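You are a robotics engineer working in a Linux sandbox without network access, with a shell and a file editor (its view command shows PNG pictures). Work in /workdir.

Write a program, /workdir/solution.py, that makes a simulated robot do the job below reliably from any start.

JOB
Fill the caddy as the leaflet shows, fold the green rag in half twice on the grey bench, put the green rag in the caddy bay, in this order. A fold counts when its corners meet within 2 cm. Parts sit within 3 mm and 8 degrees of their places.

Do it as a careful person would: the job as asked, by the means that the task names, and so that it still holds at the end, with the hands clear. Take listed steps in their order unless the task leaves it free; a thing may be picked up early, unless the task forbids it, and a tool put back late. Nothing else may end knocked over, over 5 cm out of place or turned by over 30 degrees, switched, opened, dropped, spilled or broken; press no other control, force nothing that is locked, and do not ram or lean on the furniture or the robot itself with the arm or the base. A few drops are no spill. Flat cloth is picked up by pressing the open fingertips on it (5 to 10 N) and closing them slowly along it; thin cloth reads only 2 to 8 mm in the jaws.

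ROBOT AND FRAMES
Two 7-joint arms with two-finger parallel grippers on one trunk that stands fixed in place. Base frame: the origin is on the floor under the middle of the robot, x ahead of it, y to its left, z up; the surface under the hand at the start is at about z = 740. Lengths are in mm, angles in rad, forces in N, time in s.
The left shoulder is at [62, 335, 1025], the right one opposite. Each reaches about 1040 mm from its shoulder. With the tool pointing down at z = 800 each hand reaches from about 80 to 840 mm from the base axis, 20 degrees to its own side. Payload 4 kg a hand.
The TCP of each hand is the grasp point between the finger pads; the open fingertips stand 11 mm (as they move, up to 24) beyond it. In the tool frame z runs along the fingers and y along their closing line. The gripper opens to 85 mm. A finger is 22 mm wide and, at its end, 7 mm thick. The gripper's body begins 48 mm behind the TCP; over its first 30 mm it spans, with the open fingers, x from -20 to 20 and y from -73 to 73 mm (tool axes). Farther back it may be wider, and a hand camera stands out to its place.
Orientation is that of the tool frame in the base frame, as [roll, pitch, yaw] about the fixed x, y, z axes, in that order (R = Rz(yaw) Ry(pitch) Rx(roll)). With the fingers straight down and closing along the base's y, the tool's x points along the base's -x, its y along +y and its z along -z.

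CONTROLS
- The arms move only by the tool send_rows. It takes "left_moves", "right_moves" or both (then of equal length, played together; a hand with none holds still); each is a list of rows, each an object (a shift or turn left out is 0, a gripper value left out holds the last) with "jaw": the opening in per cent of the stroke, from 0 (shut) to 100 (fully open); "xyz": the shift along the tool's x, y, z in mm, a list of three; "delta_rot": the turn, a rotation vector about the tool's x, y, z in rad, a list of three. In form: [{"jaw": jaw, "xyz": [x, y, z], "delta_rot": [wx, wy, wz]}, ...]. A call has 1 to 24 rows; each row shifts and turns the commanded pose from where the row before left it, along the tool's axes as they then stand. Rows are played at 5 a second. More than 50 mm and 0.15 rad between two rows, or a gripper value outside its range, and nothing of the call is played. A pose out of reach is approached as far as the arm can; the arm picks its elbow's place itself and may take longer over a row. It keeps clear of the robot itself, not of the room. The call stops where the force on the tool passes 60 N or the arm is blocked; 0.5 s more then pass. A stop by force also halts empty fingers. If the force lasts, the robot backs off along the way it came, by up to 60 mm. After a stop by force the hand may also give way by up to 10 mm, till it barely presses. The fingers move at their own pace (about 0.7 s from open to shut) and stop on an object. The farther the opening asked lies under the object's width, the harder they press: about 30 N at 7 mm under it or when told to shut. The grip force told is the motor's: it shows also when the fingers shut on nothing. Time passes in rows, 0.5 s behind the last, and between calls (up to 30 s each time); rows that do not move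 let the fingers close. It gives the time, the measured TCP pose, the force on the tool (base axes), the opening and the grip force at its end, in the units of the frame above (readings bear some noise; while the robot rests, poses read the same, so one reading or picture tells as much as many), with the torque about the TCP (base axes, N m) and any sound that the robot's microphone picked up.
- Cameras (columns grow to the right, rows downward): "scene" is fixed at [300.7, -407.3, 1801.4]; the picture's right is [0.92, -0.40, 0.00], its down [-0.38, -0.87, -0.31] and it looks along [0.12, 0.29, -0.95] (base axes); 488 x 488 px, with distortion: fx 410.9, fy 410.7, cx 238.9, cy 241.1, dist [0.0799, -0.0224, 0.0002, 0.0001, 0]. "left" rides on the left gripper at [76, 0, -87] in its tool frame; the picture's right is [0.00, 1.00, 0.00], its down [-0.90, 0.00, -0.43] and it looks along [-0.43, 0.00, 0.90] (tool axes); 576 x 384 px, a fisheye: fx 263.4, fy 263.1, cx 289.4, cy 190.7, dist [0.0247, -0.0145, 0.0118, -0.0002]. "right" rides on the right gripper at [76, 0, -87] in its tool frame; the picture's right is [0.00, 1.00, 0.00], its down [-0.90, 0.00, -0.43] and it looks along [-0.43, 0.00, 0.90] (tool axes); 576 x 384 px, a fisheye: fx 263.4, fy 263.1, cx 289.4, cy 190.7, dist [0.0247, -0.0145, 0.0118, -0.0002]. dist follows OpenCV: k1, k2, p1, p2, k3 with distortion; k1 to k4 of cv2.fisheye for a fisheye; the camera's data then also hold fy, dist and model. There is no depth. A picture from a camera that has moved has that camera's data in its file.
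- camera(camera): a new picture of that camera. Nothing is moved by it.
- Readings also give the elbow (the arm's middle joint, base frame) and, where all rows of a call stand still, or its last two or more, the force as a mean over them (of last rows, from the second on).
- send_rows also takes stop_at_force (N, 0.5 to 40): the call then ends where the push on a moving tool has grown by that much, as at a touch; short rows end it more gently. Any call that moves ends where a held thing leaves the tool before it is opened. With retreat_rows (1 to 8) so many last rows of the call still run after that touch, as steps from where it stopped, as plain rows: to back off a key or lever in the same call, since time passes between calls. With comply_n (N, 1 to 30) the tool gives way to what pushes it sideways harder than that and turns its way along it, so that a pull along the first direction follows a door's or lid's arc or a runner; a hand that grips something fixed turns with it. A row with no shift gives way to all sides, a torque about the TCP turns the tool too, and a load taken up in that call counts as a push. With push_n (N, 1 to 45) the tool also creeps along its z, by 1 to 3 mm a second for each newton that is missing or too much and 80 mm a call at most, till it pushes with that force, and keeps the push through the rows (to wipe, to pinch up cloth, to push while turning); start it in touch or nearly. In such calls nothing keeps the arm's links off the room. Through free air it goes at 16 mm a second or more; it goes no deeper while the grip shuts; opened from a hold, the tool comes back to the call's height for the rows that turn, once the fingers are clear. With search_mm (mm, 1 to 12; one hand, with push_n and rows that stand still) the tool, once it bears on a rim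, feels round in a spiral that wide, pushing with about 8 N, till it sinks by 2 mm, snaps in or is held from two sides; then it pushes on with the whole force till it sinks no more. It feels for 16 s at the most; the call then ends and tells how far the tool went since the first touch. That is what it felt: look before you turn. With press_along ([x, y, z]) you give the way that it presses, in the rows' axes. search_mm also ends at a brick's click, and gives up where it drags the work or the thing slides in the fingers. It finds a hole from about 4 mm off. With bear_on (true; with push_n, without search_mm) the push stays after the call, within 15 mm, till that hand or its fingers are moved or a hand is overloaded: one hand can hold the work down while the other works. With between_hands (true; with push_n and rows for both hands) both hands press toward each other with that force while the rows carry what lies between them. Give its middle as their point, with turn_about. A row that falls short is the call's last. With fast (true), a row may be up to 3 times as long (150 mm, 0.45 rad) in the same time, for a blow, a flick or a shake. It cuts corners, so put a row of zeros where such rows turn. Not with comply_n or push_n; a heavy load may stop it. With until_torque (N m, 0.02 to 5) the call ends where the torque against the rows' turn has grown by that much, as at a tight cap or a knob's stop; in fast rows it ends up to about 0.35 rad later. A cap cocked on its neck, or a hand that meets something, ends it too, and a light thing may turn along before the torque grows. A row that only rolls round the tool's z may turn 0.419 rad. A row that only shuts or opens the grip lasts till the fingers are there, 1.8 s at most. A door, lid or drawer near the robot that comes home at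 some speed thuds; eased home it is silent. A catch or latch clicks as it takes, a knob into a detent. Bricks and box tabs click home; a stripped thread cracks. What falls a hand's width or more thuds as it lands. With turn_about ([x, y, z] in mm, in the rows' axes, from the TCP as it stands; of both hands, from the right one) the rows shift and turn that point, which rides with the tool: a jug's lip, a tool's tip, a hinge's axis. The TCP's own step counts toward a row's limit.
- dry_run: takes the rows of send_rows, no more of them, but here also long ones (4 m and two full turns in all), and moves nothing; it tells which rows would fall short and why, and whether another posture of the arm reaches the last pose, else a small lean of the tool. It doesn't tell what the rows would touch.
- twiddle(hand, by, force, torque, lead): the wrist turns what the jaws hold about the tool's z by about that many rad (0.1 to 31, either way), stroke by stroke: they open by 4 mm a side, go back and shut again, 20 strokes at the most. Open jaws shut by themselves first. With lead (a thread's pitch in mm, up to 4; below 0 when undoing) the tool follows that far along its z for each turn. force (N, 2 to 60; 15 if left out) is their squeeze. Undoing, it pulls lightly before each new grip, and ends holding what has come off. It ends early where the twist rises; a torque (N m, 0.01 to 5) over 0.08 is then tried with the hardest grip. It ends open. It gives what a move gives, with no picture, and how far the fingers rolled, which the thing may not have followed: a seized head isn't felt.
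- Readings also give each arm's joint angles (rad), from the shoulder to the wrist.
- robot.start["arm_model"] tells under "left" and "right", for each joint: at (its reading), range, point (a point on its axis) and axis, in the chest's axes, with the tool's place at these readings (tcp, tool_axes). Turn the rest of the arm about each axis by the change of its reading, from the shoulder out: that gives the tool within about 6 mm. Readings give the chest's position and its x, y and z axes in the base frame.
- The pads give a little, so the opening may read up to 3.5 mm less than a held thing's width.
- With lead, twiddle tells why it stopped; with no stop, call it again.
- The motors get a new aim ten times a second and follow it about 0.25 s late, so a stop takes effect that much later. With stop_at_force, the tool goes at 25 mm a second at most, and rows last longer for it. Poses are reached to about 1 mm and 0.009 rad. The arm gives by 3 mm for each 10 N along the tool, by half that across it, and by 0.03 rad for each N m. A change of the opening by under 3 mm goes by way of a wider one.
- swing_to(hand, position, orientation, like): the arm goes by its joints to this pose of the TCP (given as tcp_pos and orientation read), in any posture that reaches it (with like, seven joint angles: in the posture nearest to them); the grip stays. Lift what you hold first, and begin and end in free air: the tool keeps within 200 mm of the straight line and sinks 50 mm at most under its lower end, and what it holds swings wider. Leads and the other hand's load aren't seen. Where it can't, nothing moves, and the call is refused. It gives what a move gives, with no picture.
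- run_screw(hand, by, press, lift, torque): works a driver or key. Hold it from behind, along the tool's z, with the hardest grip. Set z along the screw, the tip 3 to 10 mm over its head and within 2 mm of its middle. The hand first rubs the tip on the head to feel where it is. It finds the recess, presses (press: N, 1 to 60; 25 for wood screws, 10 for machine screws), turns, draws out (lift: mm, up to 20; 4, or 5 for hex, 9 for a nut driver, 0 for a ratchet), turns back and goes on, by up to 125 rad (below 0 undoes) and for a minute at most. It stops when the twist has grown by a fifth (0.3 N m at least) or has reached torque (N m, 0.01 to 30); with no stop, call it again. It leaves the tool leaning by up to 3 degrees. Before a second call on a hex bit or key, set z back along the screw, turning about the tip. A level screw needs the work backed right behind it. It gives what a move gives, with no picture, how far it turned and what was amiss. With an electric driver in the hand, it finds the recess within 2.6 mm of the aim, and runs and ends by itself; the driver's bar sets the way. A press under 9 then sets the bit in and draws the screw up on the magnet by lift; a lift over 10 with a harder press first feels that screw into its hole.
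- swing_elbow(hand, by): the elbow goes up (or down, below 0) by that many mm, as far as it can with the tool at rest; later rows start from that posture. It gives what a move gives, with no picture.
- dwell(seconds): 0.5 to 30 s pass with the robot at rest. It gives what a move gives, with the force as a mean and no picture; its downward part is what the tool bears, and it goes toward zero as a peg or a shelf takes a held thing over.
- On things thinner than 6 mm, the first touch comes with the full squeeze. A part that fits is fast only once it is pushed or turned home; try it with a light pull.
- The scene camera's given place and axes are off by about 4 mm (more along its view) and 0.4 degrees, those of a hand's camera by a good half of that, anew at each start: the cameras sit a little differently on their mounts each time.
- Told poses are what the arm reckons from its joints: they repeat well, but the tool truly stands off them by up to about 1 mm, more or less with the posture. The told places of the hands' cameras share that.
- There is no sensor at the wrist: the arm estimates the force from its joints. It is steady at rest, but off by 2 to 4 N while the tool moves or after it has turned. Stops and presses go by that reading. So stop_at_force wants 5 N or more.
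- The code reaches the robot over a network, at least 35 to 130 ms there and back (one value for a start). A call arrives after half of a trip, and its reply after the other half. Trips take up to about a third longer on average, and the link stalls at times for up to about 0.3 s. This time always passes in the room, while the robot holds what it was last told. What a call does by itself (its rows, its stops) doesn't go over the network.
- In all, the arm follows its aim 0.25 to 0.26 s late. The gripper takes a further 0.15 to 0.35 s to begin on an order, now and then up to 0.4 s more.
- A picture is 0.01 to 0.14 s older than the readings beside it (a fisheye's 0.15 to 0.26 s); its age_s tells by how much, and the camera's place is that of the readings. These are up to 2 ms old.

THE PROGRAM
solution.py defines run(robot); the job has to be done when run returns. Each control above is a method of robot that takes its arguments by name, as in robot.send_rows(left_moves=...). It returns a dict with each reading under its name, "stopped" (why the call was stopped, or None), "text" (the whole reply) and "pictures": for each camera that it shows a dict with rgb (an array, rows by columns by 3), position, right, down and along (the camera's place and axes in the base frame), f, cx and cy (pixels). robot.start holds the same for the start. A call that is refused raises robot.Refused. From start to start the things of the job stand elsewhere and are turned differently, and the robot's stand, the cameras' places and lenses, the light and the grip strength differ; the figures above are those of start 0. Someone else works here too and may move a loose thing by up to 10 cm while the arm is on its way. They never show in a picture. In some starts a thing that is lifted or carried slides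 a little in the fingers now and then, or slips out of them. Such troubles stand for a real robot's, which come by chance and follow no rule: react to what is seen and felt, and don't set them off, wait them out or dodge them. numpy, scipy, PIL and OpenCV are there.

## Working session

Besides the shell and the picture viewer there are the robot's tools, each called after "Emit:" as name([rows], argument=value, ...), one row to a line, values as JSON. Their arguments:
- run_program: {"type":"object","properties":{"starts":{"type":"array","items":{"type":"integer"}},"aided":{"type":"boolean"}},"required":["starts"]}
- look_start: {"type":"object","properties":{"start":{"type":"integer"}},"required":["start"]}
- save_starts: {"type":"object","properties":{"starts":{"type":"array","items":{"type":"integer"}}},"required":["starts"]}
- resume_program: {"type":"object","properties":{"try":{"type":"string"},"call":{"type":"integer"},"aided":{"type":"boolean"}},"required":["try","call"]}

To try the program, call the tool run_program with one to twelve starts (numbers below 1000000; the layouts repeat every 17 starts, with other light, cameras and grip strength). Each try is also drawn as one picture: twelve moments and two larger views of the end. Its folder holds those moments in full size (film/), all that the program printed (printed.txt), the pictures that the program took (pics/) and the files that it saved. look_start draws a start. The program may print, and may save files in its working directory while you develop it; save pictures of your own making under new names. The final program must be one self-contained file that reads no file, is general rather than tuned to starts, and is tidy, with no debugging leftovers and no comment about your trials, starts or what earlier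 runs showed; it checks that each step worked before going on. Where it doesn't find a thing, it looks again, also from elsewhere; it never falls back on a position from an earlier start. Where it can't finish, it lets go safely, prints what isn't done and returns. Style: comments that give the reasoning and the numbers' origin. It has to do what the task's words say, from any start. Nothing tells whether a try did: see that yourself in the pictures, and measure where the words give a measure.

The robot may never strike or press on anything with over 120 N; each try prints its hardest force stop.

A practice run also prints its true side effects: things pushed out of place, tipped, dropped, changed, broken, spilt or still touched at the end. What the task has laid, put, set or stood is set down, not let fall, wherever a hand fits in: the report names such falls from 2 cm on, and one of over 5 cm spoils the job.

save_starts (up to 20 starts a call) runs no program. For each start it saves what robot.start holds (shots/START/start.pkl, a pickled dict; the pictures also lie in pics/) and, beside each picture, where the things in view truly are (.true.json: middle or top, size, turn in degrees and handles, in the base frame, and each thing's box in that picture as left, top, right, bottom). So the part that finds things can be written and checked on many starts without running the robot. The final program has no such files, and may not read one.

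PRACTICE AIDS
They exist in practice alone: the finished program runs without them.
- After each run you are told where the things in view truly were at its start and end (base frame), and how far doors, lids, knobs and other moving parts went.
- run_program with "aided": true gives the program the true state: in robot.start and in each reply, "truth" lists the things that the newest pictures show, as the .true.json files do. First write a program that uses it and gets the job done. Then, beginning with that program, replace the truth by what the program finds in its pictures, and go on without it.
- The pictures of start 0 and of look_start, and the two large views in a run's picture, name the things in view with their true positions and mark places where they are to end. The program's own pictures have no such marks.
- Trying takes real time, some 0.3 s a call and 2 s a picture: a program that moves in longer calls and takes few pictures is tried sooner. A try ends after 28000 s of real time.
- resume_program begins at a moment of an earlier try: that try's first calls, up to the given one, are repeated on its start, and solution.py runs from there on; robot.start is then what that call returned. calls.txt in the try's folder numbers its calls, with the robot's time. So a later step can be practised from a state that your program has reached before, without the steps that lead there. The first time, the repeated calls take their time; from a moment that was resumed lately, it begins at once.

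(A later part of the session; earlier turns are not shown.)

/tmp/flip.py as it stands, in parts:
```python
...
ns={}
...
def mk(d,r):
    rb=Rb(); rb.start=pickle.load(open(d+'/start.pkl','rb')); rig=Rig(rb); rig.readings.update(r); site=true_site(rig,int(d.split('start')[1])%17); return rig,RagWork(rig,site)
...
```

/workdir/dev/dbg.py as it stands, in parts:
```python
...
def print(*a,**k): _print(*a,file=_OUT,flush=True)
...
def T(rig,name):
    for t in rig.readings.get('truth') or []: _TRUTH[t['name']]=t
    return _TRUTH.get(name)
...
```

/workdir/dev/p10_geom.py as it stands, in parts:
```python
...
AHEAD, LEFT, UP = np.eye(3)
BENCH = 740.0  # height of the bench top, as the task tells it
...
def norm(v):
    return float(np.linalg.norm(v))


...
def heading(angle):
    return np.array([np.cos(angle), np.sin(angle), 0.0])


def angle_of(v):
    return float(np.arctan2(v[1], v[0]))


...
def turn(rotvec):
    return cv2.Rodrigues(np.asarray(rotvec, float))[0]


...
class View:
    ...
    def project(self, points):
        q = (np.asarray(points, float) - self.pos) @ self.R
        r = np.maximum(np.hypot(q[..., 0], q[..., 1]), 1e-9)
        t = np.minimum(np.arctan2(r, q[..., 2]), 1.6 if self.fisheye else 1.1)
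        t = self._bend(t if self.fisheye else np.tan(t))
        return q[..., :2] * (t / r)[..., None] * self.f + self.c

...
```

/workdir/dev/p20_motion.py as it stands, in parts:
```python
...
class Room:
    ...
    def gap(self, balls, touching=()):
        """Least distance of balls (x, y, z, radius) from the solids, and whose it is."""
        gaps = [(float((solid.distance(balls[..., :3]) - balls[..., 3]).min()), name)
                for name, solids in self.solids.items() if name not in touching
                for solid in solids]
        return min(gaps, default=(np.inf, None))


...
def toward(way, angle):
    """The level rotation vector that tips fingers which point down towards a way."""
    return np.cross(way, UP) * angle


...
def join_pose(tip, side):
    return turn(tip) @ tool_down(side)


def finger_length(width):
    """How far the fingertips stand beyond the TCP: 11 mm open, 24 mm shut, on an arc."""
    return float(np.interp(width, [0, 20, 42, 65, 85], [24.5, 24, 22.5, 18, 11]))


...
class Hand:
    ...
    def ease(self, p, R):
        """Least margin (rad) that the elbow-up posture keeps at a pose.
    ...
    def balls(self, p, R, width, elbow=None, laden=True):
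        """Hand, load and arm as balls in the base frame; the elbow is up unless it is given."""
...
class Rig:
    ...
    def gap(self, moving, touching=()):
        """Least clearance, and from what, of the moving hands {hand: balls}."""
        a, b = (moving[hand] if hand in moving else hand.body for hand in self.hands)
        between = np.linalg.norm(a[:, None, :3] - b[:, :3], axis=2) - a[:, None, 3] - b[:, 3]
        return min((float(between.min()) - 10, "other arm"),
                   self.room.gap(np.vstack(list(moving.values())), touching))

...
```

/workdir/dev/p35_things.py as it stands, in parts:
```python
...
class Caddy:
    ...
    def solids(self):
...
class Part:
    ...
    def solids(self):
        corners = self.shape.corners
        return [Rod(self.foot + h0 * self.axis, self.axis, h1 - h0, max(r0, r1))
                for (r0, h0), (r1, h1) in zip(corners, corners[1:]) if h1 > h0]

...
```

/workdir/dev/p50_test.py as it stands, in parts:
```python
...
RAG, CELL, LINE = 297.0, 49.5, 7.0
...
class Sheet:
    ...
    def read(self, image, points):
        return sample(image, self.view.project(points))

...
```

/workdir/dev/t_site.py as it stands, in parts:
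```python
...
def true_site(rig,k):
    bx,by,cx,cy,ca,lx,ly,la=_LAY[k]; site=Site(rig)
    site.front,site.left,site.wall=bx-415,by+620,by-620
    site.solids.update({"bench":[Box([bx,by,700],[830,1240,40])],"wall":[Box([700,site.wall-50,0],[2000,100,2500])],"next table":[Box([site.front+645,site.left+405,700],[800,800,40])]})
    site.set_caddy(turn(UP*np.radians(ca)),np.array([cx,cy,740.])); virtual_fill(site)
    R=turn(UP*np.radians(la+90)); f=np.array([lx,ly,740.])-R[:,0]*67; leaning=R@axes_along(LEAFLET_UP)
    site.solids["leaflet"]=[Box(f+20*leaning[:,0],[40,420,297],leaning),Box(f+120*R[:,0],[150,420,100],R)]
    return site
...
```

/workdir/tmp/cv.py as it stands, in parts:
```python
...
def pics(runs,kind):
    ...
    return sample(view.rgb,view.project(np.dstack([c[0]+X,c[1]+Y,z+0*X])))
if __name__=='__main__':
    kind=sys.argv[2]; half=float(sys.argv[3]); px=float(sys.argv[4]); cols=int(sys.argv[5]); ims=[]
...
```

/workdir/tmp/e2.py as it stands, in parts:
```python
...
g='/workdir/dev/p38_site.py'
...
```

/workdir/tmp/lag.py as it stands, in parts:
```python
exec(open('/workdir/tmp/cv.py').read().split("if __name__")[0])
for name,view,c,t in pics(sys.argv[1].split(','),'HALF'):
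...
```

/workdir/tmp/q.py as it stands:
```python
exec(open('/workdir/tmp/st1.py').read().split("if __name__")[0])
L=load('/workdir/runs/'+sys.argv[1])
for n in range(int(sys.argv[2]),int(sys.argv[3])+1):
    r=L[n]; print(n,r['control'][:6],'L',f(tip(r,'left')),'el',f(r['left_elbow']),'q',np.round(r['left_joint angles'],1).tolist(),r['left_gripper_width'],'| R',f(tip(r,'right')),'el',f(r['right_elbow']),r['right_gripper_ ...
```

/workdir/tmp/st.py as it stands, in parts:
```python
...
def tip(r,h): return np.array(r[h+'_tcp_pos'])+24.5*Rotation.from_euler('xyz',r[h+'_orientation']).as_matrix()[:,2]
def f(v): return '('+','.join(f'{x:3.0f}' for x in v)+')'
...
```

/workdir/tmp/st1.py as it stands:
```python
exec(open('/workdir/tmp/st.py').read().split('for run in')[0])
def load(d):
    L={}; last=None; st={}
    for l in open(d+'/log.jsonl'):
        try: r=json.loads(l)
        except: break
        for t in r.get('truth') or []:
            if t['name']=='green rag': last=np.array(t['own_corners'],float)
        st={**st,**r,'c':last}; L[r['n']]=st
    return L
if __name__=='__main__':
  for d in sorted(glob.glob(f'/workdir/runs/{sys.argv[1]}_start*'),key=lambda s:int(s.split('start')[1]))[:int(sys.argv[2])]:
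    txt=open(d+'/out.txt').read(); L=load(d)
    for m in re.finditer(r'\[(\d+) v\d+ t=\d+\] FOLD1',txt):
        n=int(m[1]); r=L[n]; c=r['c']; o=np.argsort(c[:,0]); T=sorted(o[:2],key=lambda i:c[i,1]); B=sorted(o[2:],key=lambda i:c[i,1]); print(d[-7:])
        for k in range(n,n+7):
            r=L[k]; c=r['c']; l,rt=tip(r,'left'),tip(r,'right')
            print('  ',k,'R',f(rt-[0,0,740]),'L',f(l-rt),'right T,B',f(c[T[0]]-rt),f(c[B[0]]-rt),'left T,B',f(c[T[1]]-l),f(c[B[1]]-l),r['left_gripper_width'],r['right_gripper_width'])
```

```bash
cd /workdir; export OMP_NUM_THREADS=1; python3 tmp/cv.py 060 STOWED 115 1.3 4; cp tmp/a.png tmp/b.png; python3 tmp/cv.py 060 off 115 1.3 4; cat > /tmp/hv.py <<'E'
exec(open('/workdir/tmp/cv.py').read().split("if __name__")[0])
ims=[]
for name,view,c,t in pics(sys.argv[1].split(','),'BAY'):
    im=view.rgb[130:384,140:440].copy(); 
    for p in view.project(c): cv2.circle(im,(int(p[0])-140,int(p[1])-130),2,(255,0,0),-1)
    cv2.putText(im,name[9:],(3,12),0,0.45,(255,255,0),1); ims.append(im)
while len(ims)%4: ims.append(0*ims[0])
cv2.imwrite('/workdir/tmp/m.png',np.vstack([np.hstack(ims[i:i+4]) for i in range(0,len(ims),4)])[...,::-1])
E
python3 /tmp/hv.py 060
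```

```text
(no output)
```

View /workdir/tmp/a.png

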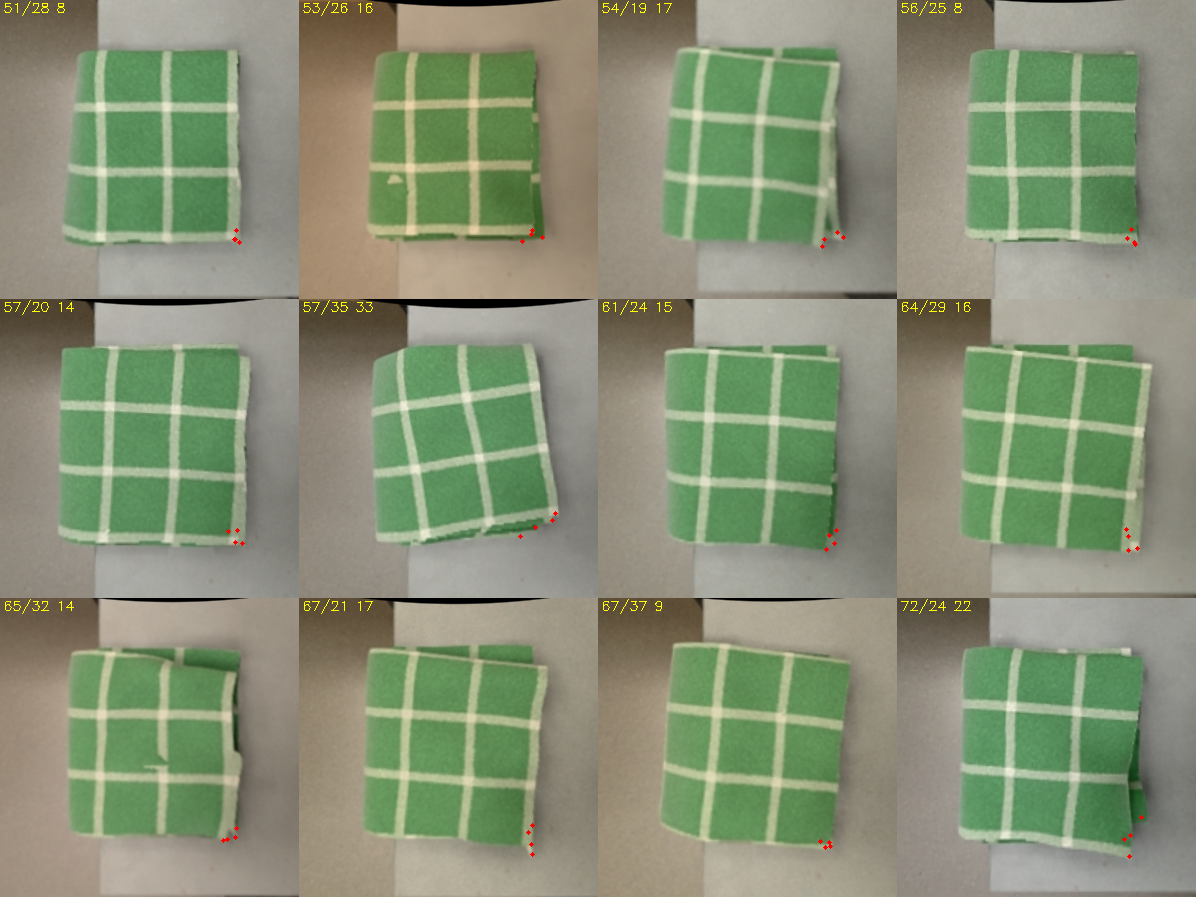

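View /workdir/tmp/m.png

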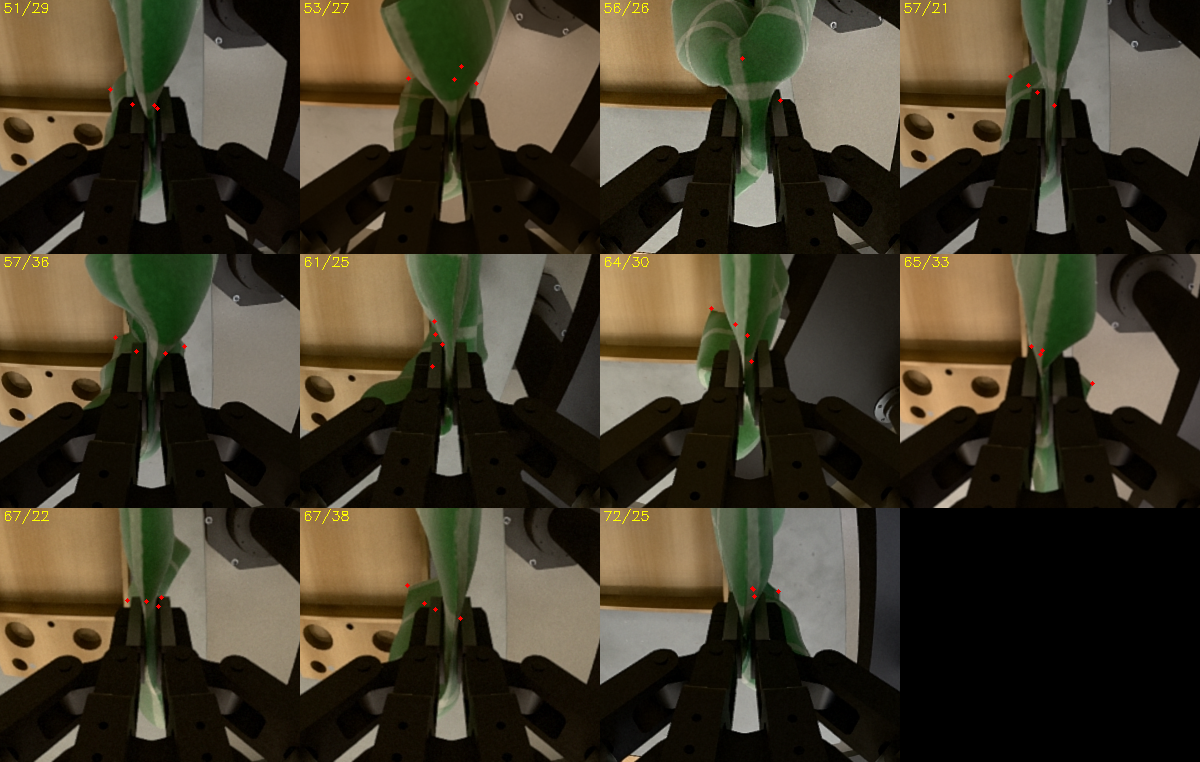

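View /workdir/tmp/b.png

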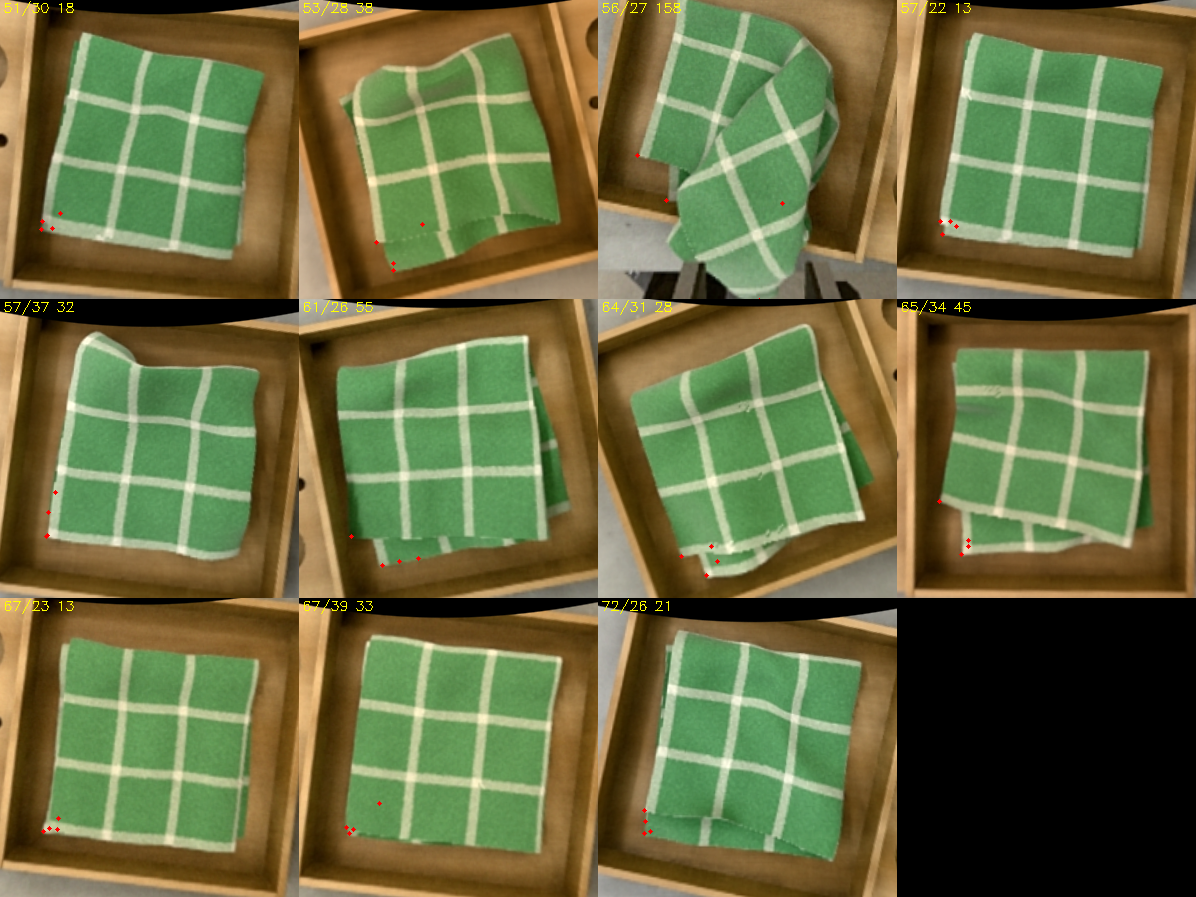

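```bash
cd /workdir; export OMP_NUM_THREADS=1; cat > tmp/st4.py <<'E'
exec(open('/workdir/tmp/st1.py').read().split("if __name__")[0])
for run in sys.argv[1].split(','):
  for d in sorted(glob.glob(f'/workdir/runs/{run}_start*'),key=lambda s:int(s.split('start')[1])):
    if len(sys.argv)>2 and d.split('start')[1] not in sys.argv[2:]: continue
    try: txt=open(d+'/out.txt').read(); L=load(d)
    except: continue
    for m in re.finditer(r'\[(\d+) v\d+ t=\d+\] (FOLD1|F2 \(|F2 \[|STOWED)(.*)',txt):
        n=int(m[1]); r=L[n]; c=r['c']
        if m[2]=='FOLD1':
            o=np.argsort(c[:,0]); T=sorted(o[:2],key=lambda i:c[i,1]); B=sorted(o[2:],key=lambda i:c[i,1]); ids=[B[0],T[0],T[1],B[1]]
        elif m[2][:2]=='F2': a=n
        else:
            print(d[-7:]); last=None
            for k in range(a+1,n+1):
                r=L[k]; c=r['c']
                if r['control']!='send_rows': continue
                R=Rotation.from_euler('xyz',r['left_orientation']).as_matrix(); v=R[:,0]*[1,1,0]; v/=np.linalg.norm(v); u=np.cross([0,0,1],v)
                if k<=a+3: q=(c[ids]-L[a]['c'][ids[0]]*[1,1,0]-[0,0,740]); print('  ',k-a,'w',r['left_gripper_width'],'abs',*[f(x) for x in q])
                else: q=(c[ids]-tip(r,'left'))@np.column_stack([v,u,[0,0,1]]); print('  ',k-a,'w',r['left_gripper_width'],'h%.0f'%(tip(r,'left')[2]-740),*[f(x) for x in q],'len',f(np.linalg.norm(q,axis=1)))
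E
python3 tmp/st4.py 060 51 53 57 61 64 65 67; cat dev/t_drag.py | head -32
```

```text
start51
   1 w 80.0 abs (  0,  0,  1) ( -7,  1,  2) ( -8, -2,  4) ( -5,  2,  6)
   2 w 6.5 abs ( -3,  4,  1) ( -9,  5,  2) (-10,  2,  4) ( -7, 14,  6)
   3 w 6.5 abs ( -3,  4,  1) ( -9,  5,  2) (-10,  2,  4) ( -7, 14,  6)
   4 w 3.1 h302 (-66, 38,-104) (-80, 22,-107) (-83,  7,-108) (-75,-11,-97) len (129,135,136,123)
   5 w 3.7 h154 (-60, 37,-106) (-78, 17,-108) (-80, -5,-109) (-75, -6,-97) len (127,134,135,123)
   8 w 3.7 h26 (-76,-75,-19) (-81,-86,-18) (-88,-86,-16) (-88,-77,-15) len (109,119,124,118)
   9 w 32.5 h21 (-73,-74,-14) (-78,-85,-13) (-85,-87,-11) (-85,-80,-10) len (104,116,122,117)
   10 w 32.5 h115 (-73,-110,-108) (-78,-121,-107) (-86,-122,-105) (-86,-116,-104) len (171,180,183,178)
start53
   1 w 80.4 abs (  0,  0,  1) ( -4, 10, 13) ( -2, -6, 10) (  3,  4, 17)
   2 w 6.8 abs ( -1, -3,  1) ( -5,  4, 11) (  1,-13,  5) (  7,  8, 13)
   3 w 6.8 abs ( -1, -3,  1) ( -5,  4, 11) (  1,-12,  5) (  7,  8, 13)
   4 w 3.1 h302 (-44, 44,-117) (-60,  5,-124) (-52,-11,-136) (-51,-17,-105) len (132,138,146,118)
   6 w 3.1 h168 (-50, 42,-114) (-56, -4,-126) (-47,-11,-137) (-48,-26,-104) len (131,138,145,118)
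   9 w 3.1 h23 (-34,-89,-16) (-59,-111, -6) (-60,-117, -6) (-66,-90, -1) len ( 97,126,131,111)
   10 w 32.4 h25 (-34,-89,-18) (-60,-110, -8) (-61,-115, -9) (-67,-88,  0) len ( 97,126,131,111)
   11 w 32.4 h114 (-32,-125,-107) (-59,-147,-97) (-60,-152,-97) (-66,-124,-89) len (168,185,190,167)
start57
   1 w 80.8 abs (  0,  0,  1) ( -1,  7,  2) (-10, -4,  1) ( -8,  2,  4)
   2 w 8.0 abs (  0,  2,  1) ( -2,  9,  2) (-11, -1,  1) ( -8,  7,  4)
   3 w 8.0 abs (  0,  2,  1) ( -2,  9,  2) (-11, -2,  1) ( -8,  7,  4)
   4 w 4.8 h302 (-55, 41,-117) (-60, 23,-114) (-74, 13,-119) (-74,-10,-107) len (135,130,140,130)
   5 w 4.5 h162 (-51, 39,-117) (-57, 22,-114) (-69, 14,-120) (-76, -2,-106) len (134,130,140,131)
   8 w 4.5 h22 (-68,-97,-15) (-63,-100,-14) (-72,-107,-15) (-76,-100,-14) len (120,119,130,126)
   9 w 32.5 h20 (-69,-96,-13) (-63,-98,-12) (-72,-106,-13) (-76,-99,-12) len (119,118,129,126)
   10 w 32.5 h114 (-67,-133,-107) (-61,-136,-106) (-71,-143,-106) (-74,-133,-105) len (184,183,192,185)
start57
   1 w 79.5 abs (  0,  0,  1) (  7,-11,  3) ( 15,-23,  9) ( 20,-26,  8)
   2 w 4.8 abs (  4,  6,  1) ( 10, -6,  3) ( 20,-17,  9) ( 25,-19,  8)
   3 w 4.8 abs (  4,  6,  1) ( 10, -6,  3) ( 20,-17,  9) ( 25,-18,  8)
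   4 w 3.5 h300 (-51, 36,-92) (-67, 14,-97) (-66,-10,-102) (-57,-24,-104) len (111,119,122,121)
   5 w 3.5 h153 (-42, 32,-97) (-63, 13,-100) (-65,-16,-102) (-56,-35,-102) len (110,119,122,121)
   8 w 3.5 h26 (-70,-54,-19) (-74,-71,-19) (-72,-87,-15) (-71,-87,-14) len ( 90,104,114,113)
   9 w 31.5 h26 (-71,-54,-19) (-74,-71,-19) (-72,-87,-15) (-72,-88,-13) len ( 92,104,114,114)
   10 w 31.5 h115 (-69,-90,-108) (-72,-107,-108) (-69,-123,-104) (-69,-123,-102) len (157,168,175,174)
start61
   1 w 80.9 abs (  0,  0,  1) ( -3,  6,  2) ( -9,  2,  4) (-12,  9,  7)
   2 w 4.4 abs (  0,  2,  1) ( -3,  8,  2) (-10,  4,  3) (-17, 31,  5)
   3 w 4.4 abs (  0,  2,  1) ( -3,  8,  2) (-10,  4,  3) (-17, 31,  5)
   4 w 3.7 h300 (-39, 23,-128) (-53, 20,-121) (-68, 14,-122) (-73, 20,-90) len (136,134,140,117)
   5 w 3.7 h163 (-36, 14,-130) (-48, 14,-125) (-60, 10,-126) (-69, 18,-96) len (135,134,140,119)
   8 w 3.7 h25 (-44,-107,-18) (-60,-106,-18) (-74,-106,-18) (-92,-79,-18) len (117,123,131,123)
   9 w 31.6 h25 (-44,-107,-18) (-60,-106,-18) (-73,-107,-18) (-92,-80,-18) len (117,123,130,124)
   10 w 31.6 h115 (-43,-141,-108) (-58,-140,-108) (-71,-141,-108) (-91,-115,-108) len (183,186,191,182)
start64
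   1 w 80.8 abs (  0,  0,  1) ( -5, -1,  3) (-14, -8,  4) (-15, -1,  5)
   2 w 6.1 abs (  0,  0,  1) ( -5, -1,  2) (-15, -6,  4) (-18, 12,  5)
   3 w 6.1 abs (  0, -1,  1) ( -5, -1,  2) (-15, -6,  4) (-18, 12,  5)
   4 w 5.1 h301 (-41, 38,-123) (-59, 11,-121) (-75, -2,-124) (-82, -9,-101) len (135,135,145,130)
   5 w 4.5 h161 (-31, 39,-122) (-50, 15,-123) (-64,  2,-128) (-79, -2,-102) len (132,134,144,129)
   8 w 5.1 h24 (-57,-96,-17) (-58,-109,-17) (-69,-116,-15) (-82,-95,-17) len (113,125,135,127)
   9 w 32.0 h25 (-58,-96,-18) (-58,-109,-18) (-69,-116,-16) (-83,-95,-18) len (114,125,136,128)
   10 w 32.0 h115 (-57,-130,-108) (-57,-143,-108) (-68,-150,-106) (-82,-130,-108) len (179,188,196,188)
start65
   1 w 80.3 abs (  0,  0,  1) ( -4,  9, 11) ( -4,  3,  9) ( -1, 14, 20)
   2 w 4.0 abs ( -1,  0,  1) ( -6,  9, 10) ( -7,  5, 10) ( -6, 31, 17)
   3 w 3.5 abs ( -1,  1,  1) ( -6, 10, 10) ( -7,  6, 10) ( -6, 32, 16)
   4 w 3.3 h300 (-69, 17,-119) (-75,  3,-115) (-74,  1,-119) (-71,-44,-75) len (139,137,140,112)
   5 w 3.3 h160 (-68, 18,-120) (-75,  8,-115) (-74,  6,-120) (-75,-43,-72) len (138,137,140,113)
   8 w 3.5 h29 (-65,-98,-22) (-65,-101,-16) (-69,-106,-14) (-85,-64,-10) len (120,121,127,107)
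   9 w 32.3 h30 (-66,-97,-23) (-65,-100,-17) (-70,-105,-15) (-85,-63, -9) len (119,120,127,106)
   10 w 31.9 h115 (-61,-133,-108) (-60,-136,-102) (-65,-141,-99) (-81,-99,-93) len (181,180,184,158)
start67
   1 w 80.3 abs (  0,  0,  1) ( -5,  3,  3) (-17,  3, 15) ( -8,  4, 18)
   2 w 9.1 abs (  0,  0,  1) ( -5,  3,  3) (-15,  2, 15) ( -5,  8, 17)
   3 w 9.1 abs (  0,  0,  1) ( -5,  3,  3) (-15,  2, 15) ( -5,  8, 17)
   4 w 4.7 h302 (-73, 27,-113) (-74,  4,-118) (-77,-12,-120) (-64,-14,-113) len (137,139,143,131)
   6 w 4.7 h163 (-66, 24,-116) (-71,  4,-119) (-78, -8,-119) (-63,-11,-114) len (136,139,143,131)
   9 w 5.2 h21 (-67,-97,-14) (-66,-105,-12) (-77,-107, -9) (-72,-103, -7) len (119,125,132,126)
   10 w 32.0 h20 (-67,-97,-13) (-66,-105,-11) (-76,-106, -7) (-71,-103, -5) len (119,125,131,125)
   11 w 32.0 h114 (-64,-134,-107) (-63,-142,-105) (-73,-144,-101) (-69,-140,-99) len (184,188,191,185)
start67
   1 w 80.1 abs (  0,  0,  1) ( -4, -4,  2) ( -3, -8,  3) (  1, -7,  5)
   2 w 6.8 abs (  1,  0,  1) ( -3, -4,  2) ( -2, -8,  3) (  3, -4,  5)
   3 w 6.8 abs (  1,  0,  1) ( -3, -4,  2) ( -2, -8,  3) (  3, -4,  5)
   4 w 6.0 h302 (-48, 44,-110) (-68, 28,-113) (-71, 23,-111) (-76, -4,-101) len (128,134,133,126)
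   5 w 5.2 h160 (-49, 38,-110) (-69, 23,-113) (-74,  9,-110) (-79,-13,-99) len (126,135,133,127)
   8 w 5.2 h22 (-50,-69,-15) (-67,-92,-15) (-70,-95,-15) (-71,-91,-12) len ( 87,115,119,116)
   9 w 32.5 h22 (-49,-69,-15) (-67,-92,-15) (-70,-95,-15) (-71,-91,-12) len ( 87,114,119,116)
   10 w 32.5 h115 (-48,-106,-108) (-65,-129,-108) (-67,-132,-107) (-69,-126,-103) len (159,180,183,177)
LAST,BROLL,ACROSS,DRAW=VAR[:4]
def drag(w,p,by,z,push=0,width=0,side=0.0):
    left=w.left; rig=w.rig
    left.go(left.shifted(UP*max(790-left.tip[2],1),jaw=width),left.tip_at(at_height(p,780),side),touching=['bench','bay'])
    c0=corners(rig); f0=left.force
    left.go(left.tip_at(at_height(p,740+z),side,speed=60),touching=['bench','bay'])
    n=int(norm(by)/3)+1; o={'push_n':push} if push else {}
    rig.send({left:[{}]*3},**o); z=left.tip[2]; t0=left.tip; f=left.force-f0
    rig.send({left:[{'xyz':(left.R.T@by/n).tolist()}]*n+[{}]},**o); t1=left.tip
    left.go(left.shifted(30*UP,60),touching=['bench','bay'])
    S=lambda a:str(np.round(a).astype(int).tolist()).replace(' ','')
    note(rig,'drag at',S(p[:2]),'by',S((t1-t0)[:2]),'N',push,'w',width,'z %.1f f %.1f'%(z-740,f[2]),'moved',S((corners(rig)-c0)[:,:2]),'z',S(corners(rig)[:,2]-740),'top',T(rig,'green rag')['top_z']-740)
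def run(robot):
    robot.start.setdefault('arm_model',ARM)
    rig=Rig(robot)
    try:
        site=true_site(rig,15); w=RagWork(rig,site); w.half()
        for z,push in ((5,0),(3,0),(2,5)):
            drag(w,np.array([465,320,740.]),-10*AHEAD,z,push)
            drag(w,np.array([545,320,740.]),10*AHEAD,z,push)
            drag(w,np.array([475,320,740.]),-10*LEFT,z,push)
            drag(w,np.array([480,510,740.]),10*LEFT,z,push)
        w.half(); note(rig,corners(rig).tolist())
        w.fold_again(); w.quarter()
        for z,push in ((11,0),(8,0),(5,5)):
            drag(w,corners(rig).mean(0)+[35,30,0],-10*LEFT,z,push)
            drag(w,corners(rig).mean(0)+[60,75,0],10*LEFT,z,push)
        w.quarter()
    except Trouble as e: note(rig,'TROUBLE',e)
    except Exception: print(_tb.format_exc()[-900:])
```

```bash
cd /workdir; export OMP_NUM_THREADS=1; cat > /tmp/tilt.py <<'E'
exec(open('/tmp/flip.py').read().split("if __name__=='__main__':\n  for d,L,a,b")[0])
d='/workdir/runs/060_start51'; L=load(d); rig,w=mk(d,L[274]); left=rig.left
print(left.arm.range.round(2).tolist())
seen=set()
for k,l in enumerate(_LAY if '_LAY' in globals() else ns['_LAY']):
    F,H=l[0]-415,l[1]+620
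    if (F,H) in seen: continue
    seen.add((F,H)); out=[]
    for yaw in (0,0.3,0.5,0.7,0.9):
        best=0
        for tilt in np.arange(0.6,1.6,0.05):
            o=heading(np.pi/2+yaw); R=join_pose(toward(-o,tilt),yaw); ok=True
            for y,z,wd in ((60,-45,80),(7,-45,80),(5,2,80),(5,2,0)):
                p=np.array([F+125,H,BENCH])+y*o+z*UP-R@[0,-wd/2,finger_length(wd)]
                ok&=left.ease(p,R)>0.04
            if ok: best=tilt
        out.append(f'{best:.2f}')
    print(k,F,H,out)
E
python3 /tmp/tilt.py; python3 tmp/q.py 060_start51 272 276;  python3 tmp/q.py 060_start53 252 256
```

```text
[[-3.05, 3.05], [-2.2, 2.2], [-3.05, 3.05], [0.03, 2.53], [-3.05, 3.05], [-2.04, 2.04], [-3.05, 3.05]]
0 310 600 ['1.00', '1.25', '1.45', '1.55', '1.55']
1 360 550 ['1.05', '1.35', '1.55', '1.55', '1.55']
3 260 450 ['1.45', '1.55', '1.55', '1.55', '1.55']
4 210 600 ['1.10', '1.30', '1.40', '1.55', '1.55']
5 360 450 ['1.30', '1.55', '1.55', '1.55', '1.55']
7 310 500 ['1.25', '1.50', '1.55', '1.55', '1.55']
8 360 500 ['1.20', '1.45', '1.55', '1.55', '1.55']
10 260 400 ['1.55', '1.55', '1.55', '1.55', '1.55']
12 310 550 ['1.15', '1.35', '1.55', '1.55', '1.55']
13 210 550 ['1.25', '1.40', '1.55', '1.55', '1.55']
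272 send_r L (425,639,715) el (295,671,1100) q [-1.0, 1.4, 0.2, 0.8, -0.6, 1.8, 1.2] 80.0 | R (400,-507,1049) el (126,-364,1439) 60.5 rag (353,497,743)
273 send_r L (426,609,744) el (302,652,1147) q [-0.9, 1.3, 0.2, 1.0, -0.6, 1.7, 1.2] 6.5 | R (400,-507,1048) el (126,-364,1439) 60.5 rag (351,503,743)
274 send_r L (426,609,744) el (302,652,1146) q [-0.9, 1.3, 0.2, 1.0, -0.6, 1.7, 1.2] 6.5 | R (400,-507,1048) el (126,-364,1439) 60.5 rag (351,503,743)
275 send_r L (432,486,1042) el (160,337,1434) q [-0.0, 0.2, 0.5, 1.6, -0.1, 1.4, 0.5] 3.1 | R (400,-507,1049) el (126,-364,1439) 60.5 rag (356,496,938)
276 send_r L (363,-132,894) el (227,123,1351) q [0.9, 0.7, -0.1, 1.3, 0.1, 1.2, 0.6] 3.7 | R (400,-507,1048) el (126,-364,1439) 60.5 rag (380,-60,789)
252 send_r L (483,578,716) el (340,629,1120) q [-0.8, 1.3, 0.2, 0.9, -0.7, 1.7, 1.1] 80.4 | R (449,-386,1051) el (140,-347,1437) 60.4 rag (413,447,750)
253 send_r L (483,558,743) el (343,615,1151) q [-0.8, 1.3, 0.2, 1.0, -0.7, 1.7, 1.1] 6.8 | R (449,-386,1051) el (140,-347,1437) 60.4 rag (414,444,748)
254 send_r L (483,558,743) el (343,615,1151) q [-0.8, 1.3, 0.2, 1.0, -0.7, 1.7, 1.1] 6.8 | R (449,-386,1051) el (140,-347,1437) 60.4 rag (414,444,748)
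255 send_r L (490,437,1042) el (207,309,1419) q [0.2, 0.4, 0.6, 1.4, -0.2, 1.4, 0.4] 3.1 | R (449,-386,1051) el (140,-347,1437) 60.4 rag (438,440,922)
256 swing_ L (490,437,1042) el (195,343,1423) q [-0.1, 0.3, 0.3, 1.4, -0.1, 1.4, 0.3] 3.1 | R (449,-386,1051) el (141,-347,1437) 60.4 rag (438,437,921)
```

```bash
cd /workdir; export OMP_NUM_THREADS=1; cat > /tmp/bl.py <<'E'
exec(open('/tmp/flip.py').read().split("if __name__=='__main__':\n  for d,L,a,b")[0])
d='/workdir/runs/060_start51'; L=load(d); rig,w=mk(d,L[274]); left=rig.left
def slanted(point,way,slant,askew,width=0):
    R=join_pose(toward(-way,slant),angle_of(way)-np.pi/2)@turn([0,askew,0]); return point-R@[0,-width/2,finger_length(width)],R
hang=113
for k,l in enumerate(ns['_LAY']):
    rig.room.solids.clear(); site=true_site(rig,k); caddy=site.caddy; F,H=site.front,site.left
    way=max((heading(caddy.yaw + j * np.pi / 2) for j in (1, -1)), key=lambda u: u @ heading(0.4))
    stops = [(-160, hang + 45), (-160, hang + 12), (-85, hang + 5), (-40, hang - 22), (15, 48),(hang - RAG / 4 - 14, 15)]
    row=[]
    for a in np.arange(0,0.71,0.1):
        P=[slanted(caddy.bay+x*way+z*UP,way,0,a) for x,z in stops]
        e=min(left.ease(*p) for p in P); g=min(rig.room.gap(left.balls(*p,32),['bay','bench']) for p in P)
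        ok=[t for t in np.arange(0.6,1.6,0.05) if all(left.ease(*slanted(np.array([F+125,H+y,BENCH+z]),LEFT,t,a,wd))>0.04 for y,z,wd in ((60,-45,80),(7,-45,80),(5,2,80),(5,2,0)))]
        row.append(f"{'ok' if e>0.04 else '--'}/{g[0]:3.0f}{g[1][:2]}/{max(ok):.2f}")
    print(f'{k:2d}',F,H,caddy.bay[:2].round(),' '.join(row))
for run in ('059','060'):
  for d in sorted(glob.glob(f'/workdir/runs/{run}_start*')):
    try: txt=open(d+'/out.txt').read(); L=load(d)
    except: continue
    for m in re.finditer(r'\[(\d+) v\d+ t=\d+\] (BAY|STOWED)(.*)',txt):
        r=L[int(m[1])]; R=Rotation.from_euler('xyz',r['left_orientation']).as_matrix(); print(d[-2:],int(d[-2:])%17,m[2],'%.2f'%R[2,0],m[3][:8] if m[2]!='BAY' else '',end=' | ' if m[2]=='BAY' else '\n')
E
python3 /tmp/bl.py;  python3 tmp/q.py 060_start72 88 108
```

```text
 0 310 600 [ 487. -143.] ok/ 33ro/1.00 ok/ 33ro/1.05 ok/ 30br/1.15 ok/ 21br/1.20 ok/  9br/1.30 ok/  0br/1.40 ok/ -5br/1.50 ok/-14br/1.55
 1 360 550 [572. -26.] ok/ 15br/1.05 ok/ 28br/1.15 ok/ 33ro/1.25 ok/ 33ro/1.35 ok/ 33ro/1.40 ok/ 33ro/1.50 ok/ 33ro/1.55 ok/ 33ro/1.55
 2 360 550 [537.  88.] ok/ 15br/1.05 ok/ 28br/1.15 ok/ 33ro/1.25 ok/ 33ro/1.35 ok/ 33ro/1.40 ok/ 33ro/1.50 ok/ 33ro/1.55 --/ 33ro/1.55
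 3 260 450 [ 425. -157.] ok/ 15br/1.45 ok/ 28br/1.50 ok/ 33ro/1.55 ok/ 33ro/1.55 ok/ 33ro/1.55 --/ 33ro/1.55 --/ 33ro/1.55 --/ 33ro/1.55
 4 210 600 [426.  28.] ok/ 15br/1.10 ok/ 28br/1.15 ok/ 33ro/1.20 ok/ 33ro/1.25 ok/ 33ro/1.35 ok/ 33ro/1.40 --/ 33ro/1.45 --/ 33ro/1.55
 5 360 450 [ 508. -133.] ok/ 15br/1.30 ok/ 28br/1.40 ok/ 33ro/1.50 ok/ 33ro/1.55 ok/ 33ro/1.55 ok/ 33ro/1.55 ok/ 33ro/1.55 ok/ 33ro/1.55
 6 360 550 [ 543. -180.] --/ 33ro/1.05 ok/ 33ro/1.15 ok/ 30br/1.25 ok/ 21br/1.35 ok/  9br/1.40 ok/  0br/1.50 ok/ -5br/1.55 ok/-14br/1.55
 7 310 500 [ 520. -101.] ok/ 15br/1.25 ok/ 28br/1.35 ok/ 33ro/1.40 ok/ 33ro/1.50 ok/ 33ro/1.55 ok/ 33ro/1.55 ok/ 33ro/1.55 ok/ 33ro/1.55
 8 360 500 [550. -97.] ok/ 15br/1.20 ok/ 28br/1.30 ok/ 33ro/1.35 ok/ 33ro/1.45 ok/ 33ro/1.55 ok/ 33ro/1.55 ok/ 33ro/1.55 ok/ 33ro/1.55
 9 310 500 [481. -97.] ok/ 15br/1.25 ok/ 28br/1.35 ok/ 33ro/1.40 ok/ 33ro/1.50 ok/ 33ro/1.55 ok/ 33ro/1.55 ok/ 33ro/1.55 --/ 33ro/1.55
10 260 400 [ 481. -276.] --/ 33ro/1.55 --/ 33ro/1.55 ok/ 30br/1.55 ok/ 21br/1.55 ok/  9br/1.55 ok/  0br/1.55 ok/ -5br/1.55 --/-14br/1.55
11 360 500 [ 525. -158.] ok/ 33ro/1.20 ok/ 33ro/1.30 ok/ 30br/1.35 ok/ 21br/1.45 ok/  9br/1.55 ok/  0br/1.55 ok/ -5br/1.55 ok/-14br/1.55
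12 310 550 [508. -35.] ok/ 15br/1.15 ok/ 28br/1.20 ok/ 33ro/1.30 ok/ 33ro/1.35 ok/ 33ro/1.45 ok/ 33ro/1.55 ok/ 33ro/1.55 ok/ 33ro/1.55
13 210 550 [364. -75.] ok/ 15br/1.25 ok/ 28br/1.30 ok/ 33ro/1.35 --/ 33ro/1.40 --/ 33ro/1.45 --/ 33ro/1.55 --/ 33ro/1.55 --/ 33ro/1.55
14 360 450 [ 511. -257.] --/ 33ro/1.30 --/ 33ro/1.40 ok/ 30br/1.50 ok/ 21br/1.55 ok/  9br/1.55 ok/  0br/1.55 ok/ -5br/1.55 ok/-14br/1.55
15 360 550 [ 468. -128.] --/ 15br/1.05 --/ 28br/1.15 --/ 33ro/1.25 ok/ 33ro/1.35 ok/ 33ro/1.40 ok/ 33ro/1.50 ok/ 33ro/1.55 ok/ 33ro/1.55
16 360 500 [ 539. -221.] --/ 33ro/1.20 --/ 33ro/1.30 ok/ 30br/1.35 ok/ 21br/1.45 ok/  9br/1.55 ok/  0br/1.55 ok/ -5br/1.55 ok/-14br/1.55
34 0 BAY 0.00  | 34 0 STOWED 0.00  max 16 
37 3 BAY -0.00  | 37 3 STOWED 0.00  max 13 
43 9 BAY 0.00  | 43 9 STOWED -0.00  max 29 
43 9 BAY -0.00  | 43 9 STOWED -0.00  max 12 
44 10 BAY 0.06  | 44 10 STOWED 0.20  max 22 
45 11 BAY 0.00  | 45 11 STOWED 0.03  max 10 
45 11 BAY -0.00  | 45 11 STOWED 0.02  max 27 
47 13 BAY -0.00  | 47 13 STOWED 0.01  max 23 
48 14 BAY 0.00  | 48 14 STOWED 0.24  max 9 x
49 15 BAY 0.15  | 49 15 STOWED -0.00  max 9 x
50 16 BAY -0.00  | 50 16 STOWED 0.28  max 21 
51 0 BAY 0.00  | 51 0 STOWED 0.00  max 18 
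53 2 BAY 0.00  | 53 2 STOWED -0.00  max 38 
56 5 BAY 0.00  | 56 5 STOWED 0.01  max 158
57 6 BAY 0.00  | 57 6 STOWED 0.16  max 13 
57 6 BAY 0.00  | 57 6 STOWED 0.13  max 32 
61 10 BAY 0.06  | 61 10 STOWED 0.23  max 55 
64 13 BAY -0.00  | 64 13 STOWED -0.00  max 28 
65 14 BAY -0.00  | 65 14 STOWED 0.29  max 45 
67 16 BAY 0.00  | 67 16 STOWED 0.28  max 13 
67 16 BAY 0.00  | 67 16 STOWED 0.27  max 33 
72 4 BAY -0.00  | 72 4 STOWED 0.00  max 21 
88 send_r L (317,249,1140) el ( 15,325,1443) q [-0.2, -0.1, -0.5, 1.6, -0.0, 1.7, -1.0] 2.9 | R (390,-20,1049) el (179,-250,1420) 60.3 rag (328,266,948)
89 send_r L (553,516,771) el (303,550,1289) q [-0.7, 0.9, -0.6, 1.5, 0.6, 0.9, -0.8] 2.9 | R (390,-20,1049) el (179,-250,1420) 60.3 rag (476,422,756)
90 send_r L (580,541,765) el (316,559,1268) q [-0.7, 1.0, -0.6, 1.4, 0.6, 1.0, -0.8] 2.9 | R (390,-20,1049) el (179,-250,1420) 60.3 rag (503,444,755)
91 send_r L (580,541,765) el (315,559,1268) q [-0.7, 1.0, -0.6, 1.4, 0.6, 1.0, -0.8] 2.9 | R (341,299,1016) el (207,-58,1310) 60.3 rag (503,444,755)
92 dwell L (580,541,765) el (315,559,1268) q [-0.7, 1.0, -0.6, 1.4, 0.6, 1.0, -0.8] 2.9 | R (341,299,1016) el (207,-58,1310) 60.3 rag (503,444,755)
93 camera L (580,541,765) el (315,559,1268) q [-0.7, 1.0, -0.6, 1.4, 0.6, 1.0, -0.8] 2.9 | R (341,299,1016) el (207,-58,1310) 60.3 rag (503,444,755)
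94 send_r L (580,541,765) el (315,559,1268) q [-0.7, 1.0, -0.6, 1.4, 0.6, 1.0, -0.8] 2.9 | R (389,-20,1047) el (178,-253,1421) 60.3 rag (503,444,755)
95 send_r L (580,541,765) el (315,559,1269) q [-0.7, 1.0, -0.6, 1.4, 0.6, 1.0, -0.8] 31.7 | R (389,-20,1048) el (177,-253,1421) 60.3 rag (501,446,755)
96 send_r L (580,542,837) el (292,549,1300) q [-0.7, 0.9, -0.7, 1.3, 0.6, 1.1, -0.7] 31.7 | R (389,-20,1047) el (177,-253,1421) 60.3 rag (510,460,743)
97 send_r L (491,433,787) el (272,627,1236) q [-0.9, 1.1, -1.3, 1.8, 1.1, 1.2, 1.4] 47.6 | R (389,-20,1048) el (177,-253,1421) 60.3 rag (510,460,743)
98 send_r L (488,429,740) el (289,633,1206) q [-0.9, 1.1, -1.2, 1.9, 1.2, 1.1, 1.5] 48.1 | R (389,-20,1048) el (177,-253,1421) 60.3 rag (510,455,742)
99 send_r L (488,429,740) el (289,634,1205) q [-0.9, 1.1, -1.2, 1.9, 1.2, 1.1, 1.5] 48.4 | R (389,-20,1048) el (177,-253,1421) 60.3 rag (510,455,743)
100 send_r L (488,428,743) el (287,634,1207) q [-0.9, 1.1, -1.2, 1.9, 1.2, 1.1, 1.5] 6.5 | R (389,-20,1048) el (177,-253,1421) 60.3 rag (500,461,748)
101 send_r L (487,429,757) el (282,631,1217) q [-0.9, 1.1, -1.2, 1.8, 1.2, 1.1, 1.5] 2.3 | R (389,-20,1048) el (177,-253,1421) 60.3 rag (499,461,750)
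102 send_r L (487,429,757) el (282,631,1217) q [-0.9, 1.1, -1.2, 1.8, 1.2, 1.1, 1.5] 2.3 | R (389,-20,1048) el (177,-253,1421) 60.3 rag (499,461,750)
103 send_r L (440,381,960) el (201,582,1331) q [-1.0, 0.8, -1.6, 1.8, 0.8, 1.4, 1.6] 2.3 | R (389,-20,1048) el (178,-253,1421) 60.3 rag (388,395,813)
104 swing_ L (440,381,960) el (156,411,1426) q [-0.6, 0.3, -0.7, 1.8, 0.2, 1.1, 2.2] 2.3 | R (389,-20,1047) el (177,-253,1421) 60.3 rag (396,376,808)
105 send_r L (320,254,1133) el ( 12,316,1443) q [-0.4, -0.1, -0.6, 1.6, -0.1, 1.6, -0.8] 2.3 | R (389,-20,1048) el (177,-253,1421) 60.3 rag (327,246,938)
106 send_r L (314,247,1140) el (  9,314,1442) q [-0.4, -0.1, -0.6, 1.6, -0.1, 1.7, -0.9] 2.3 | R (389,-20,1048) el (177,-253,1421) 60.3 rag (321,242,945)
107 send_r L (550,520,769) el (410,286,1255) q [-3.1, -1.0, -2.2, 1.5, -0.8, 1.1, 0.3] 2.3 | R (389,-20,1048) el (178,-253,1421) 60.3 rag (400,440,745)
108 send_r L (579,544,763) el (439,284,1203) q [-3.1, -1.1, -2.0, 1.4, -1.0, 1.2, 0.4] 2.3 | R (389,-20,1048) el (178,-253,1421) 60.3 rag (428,463,744)
```

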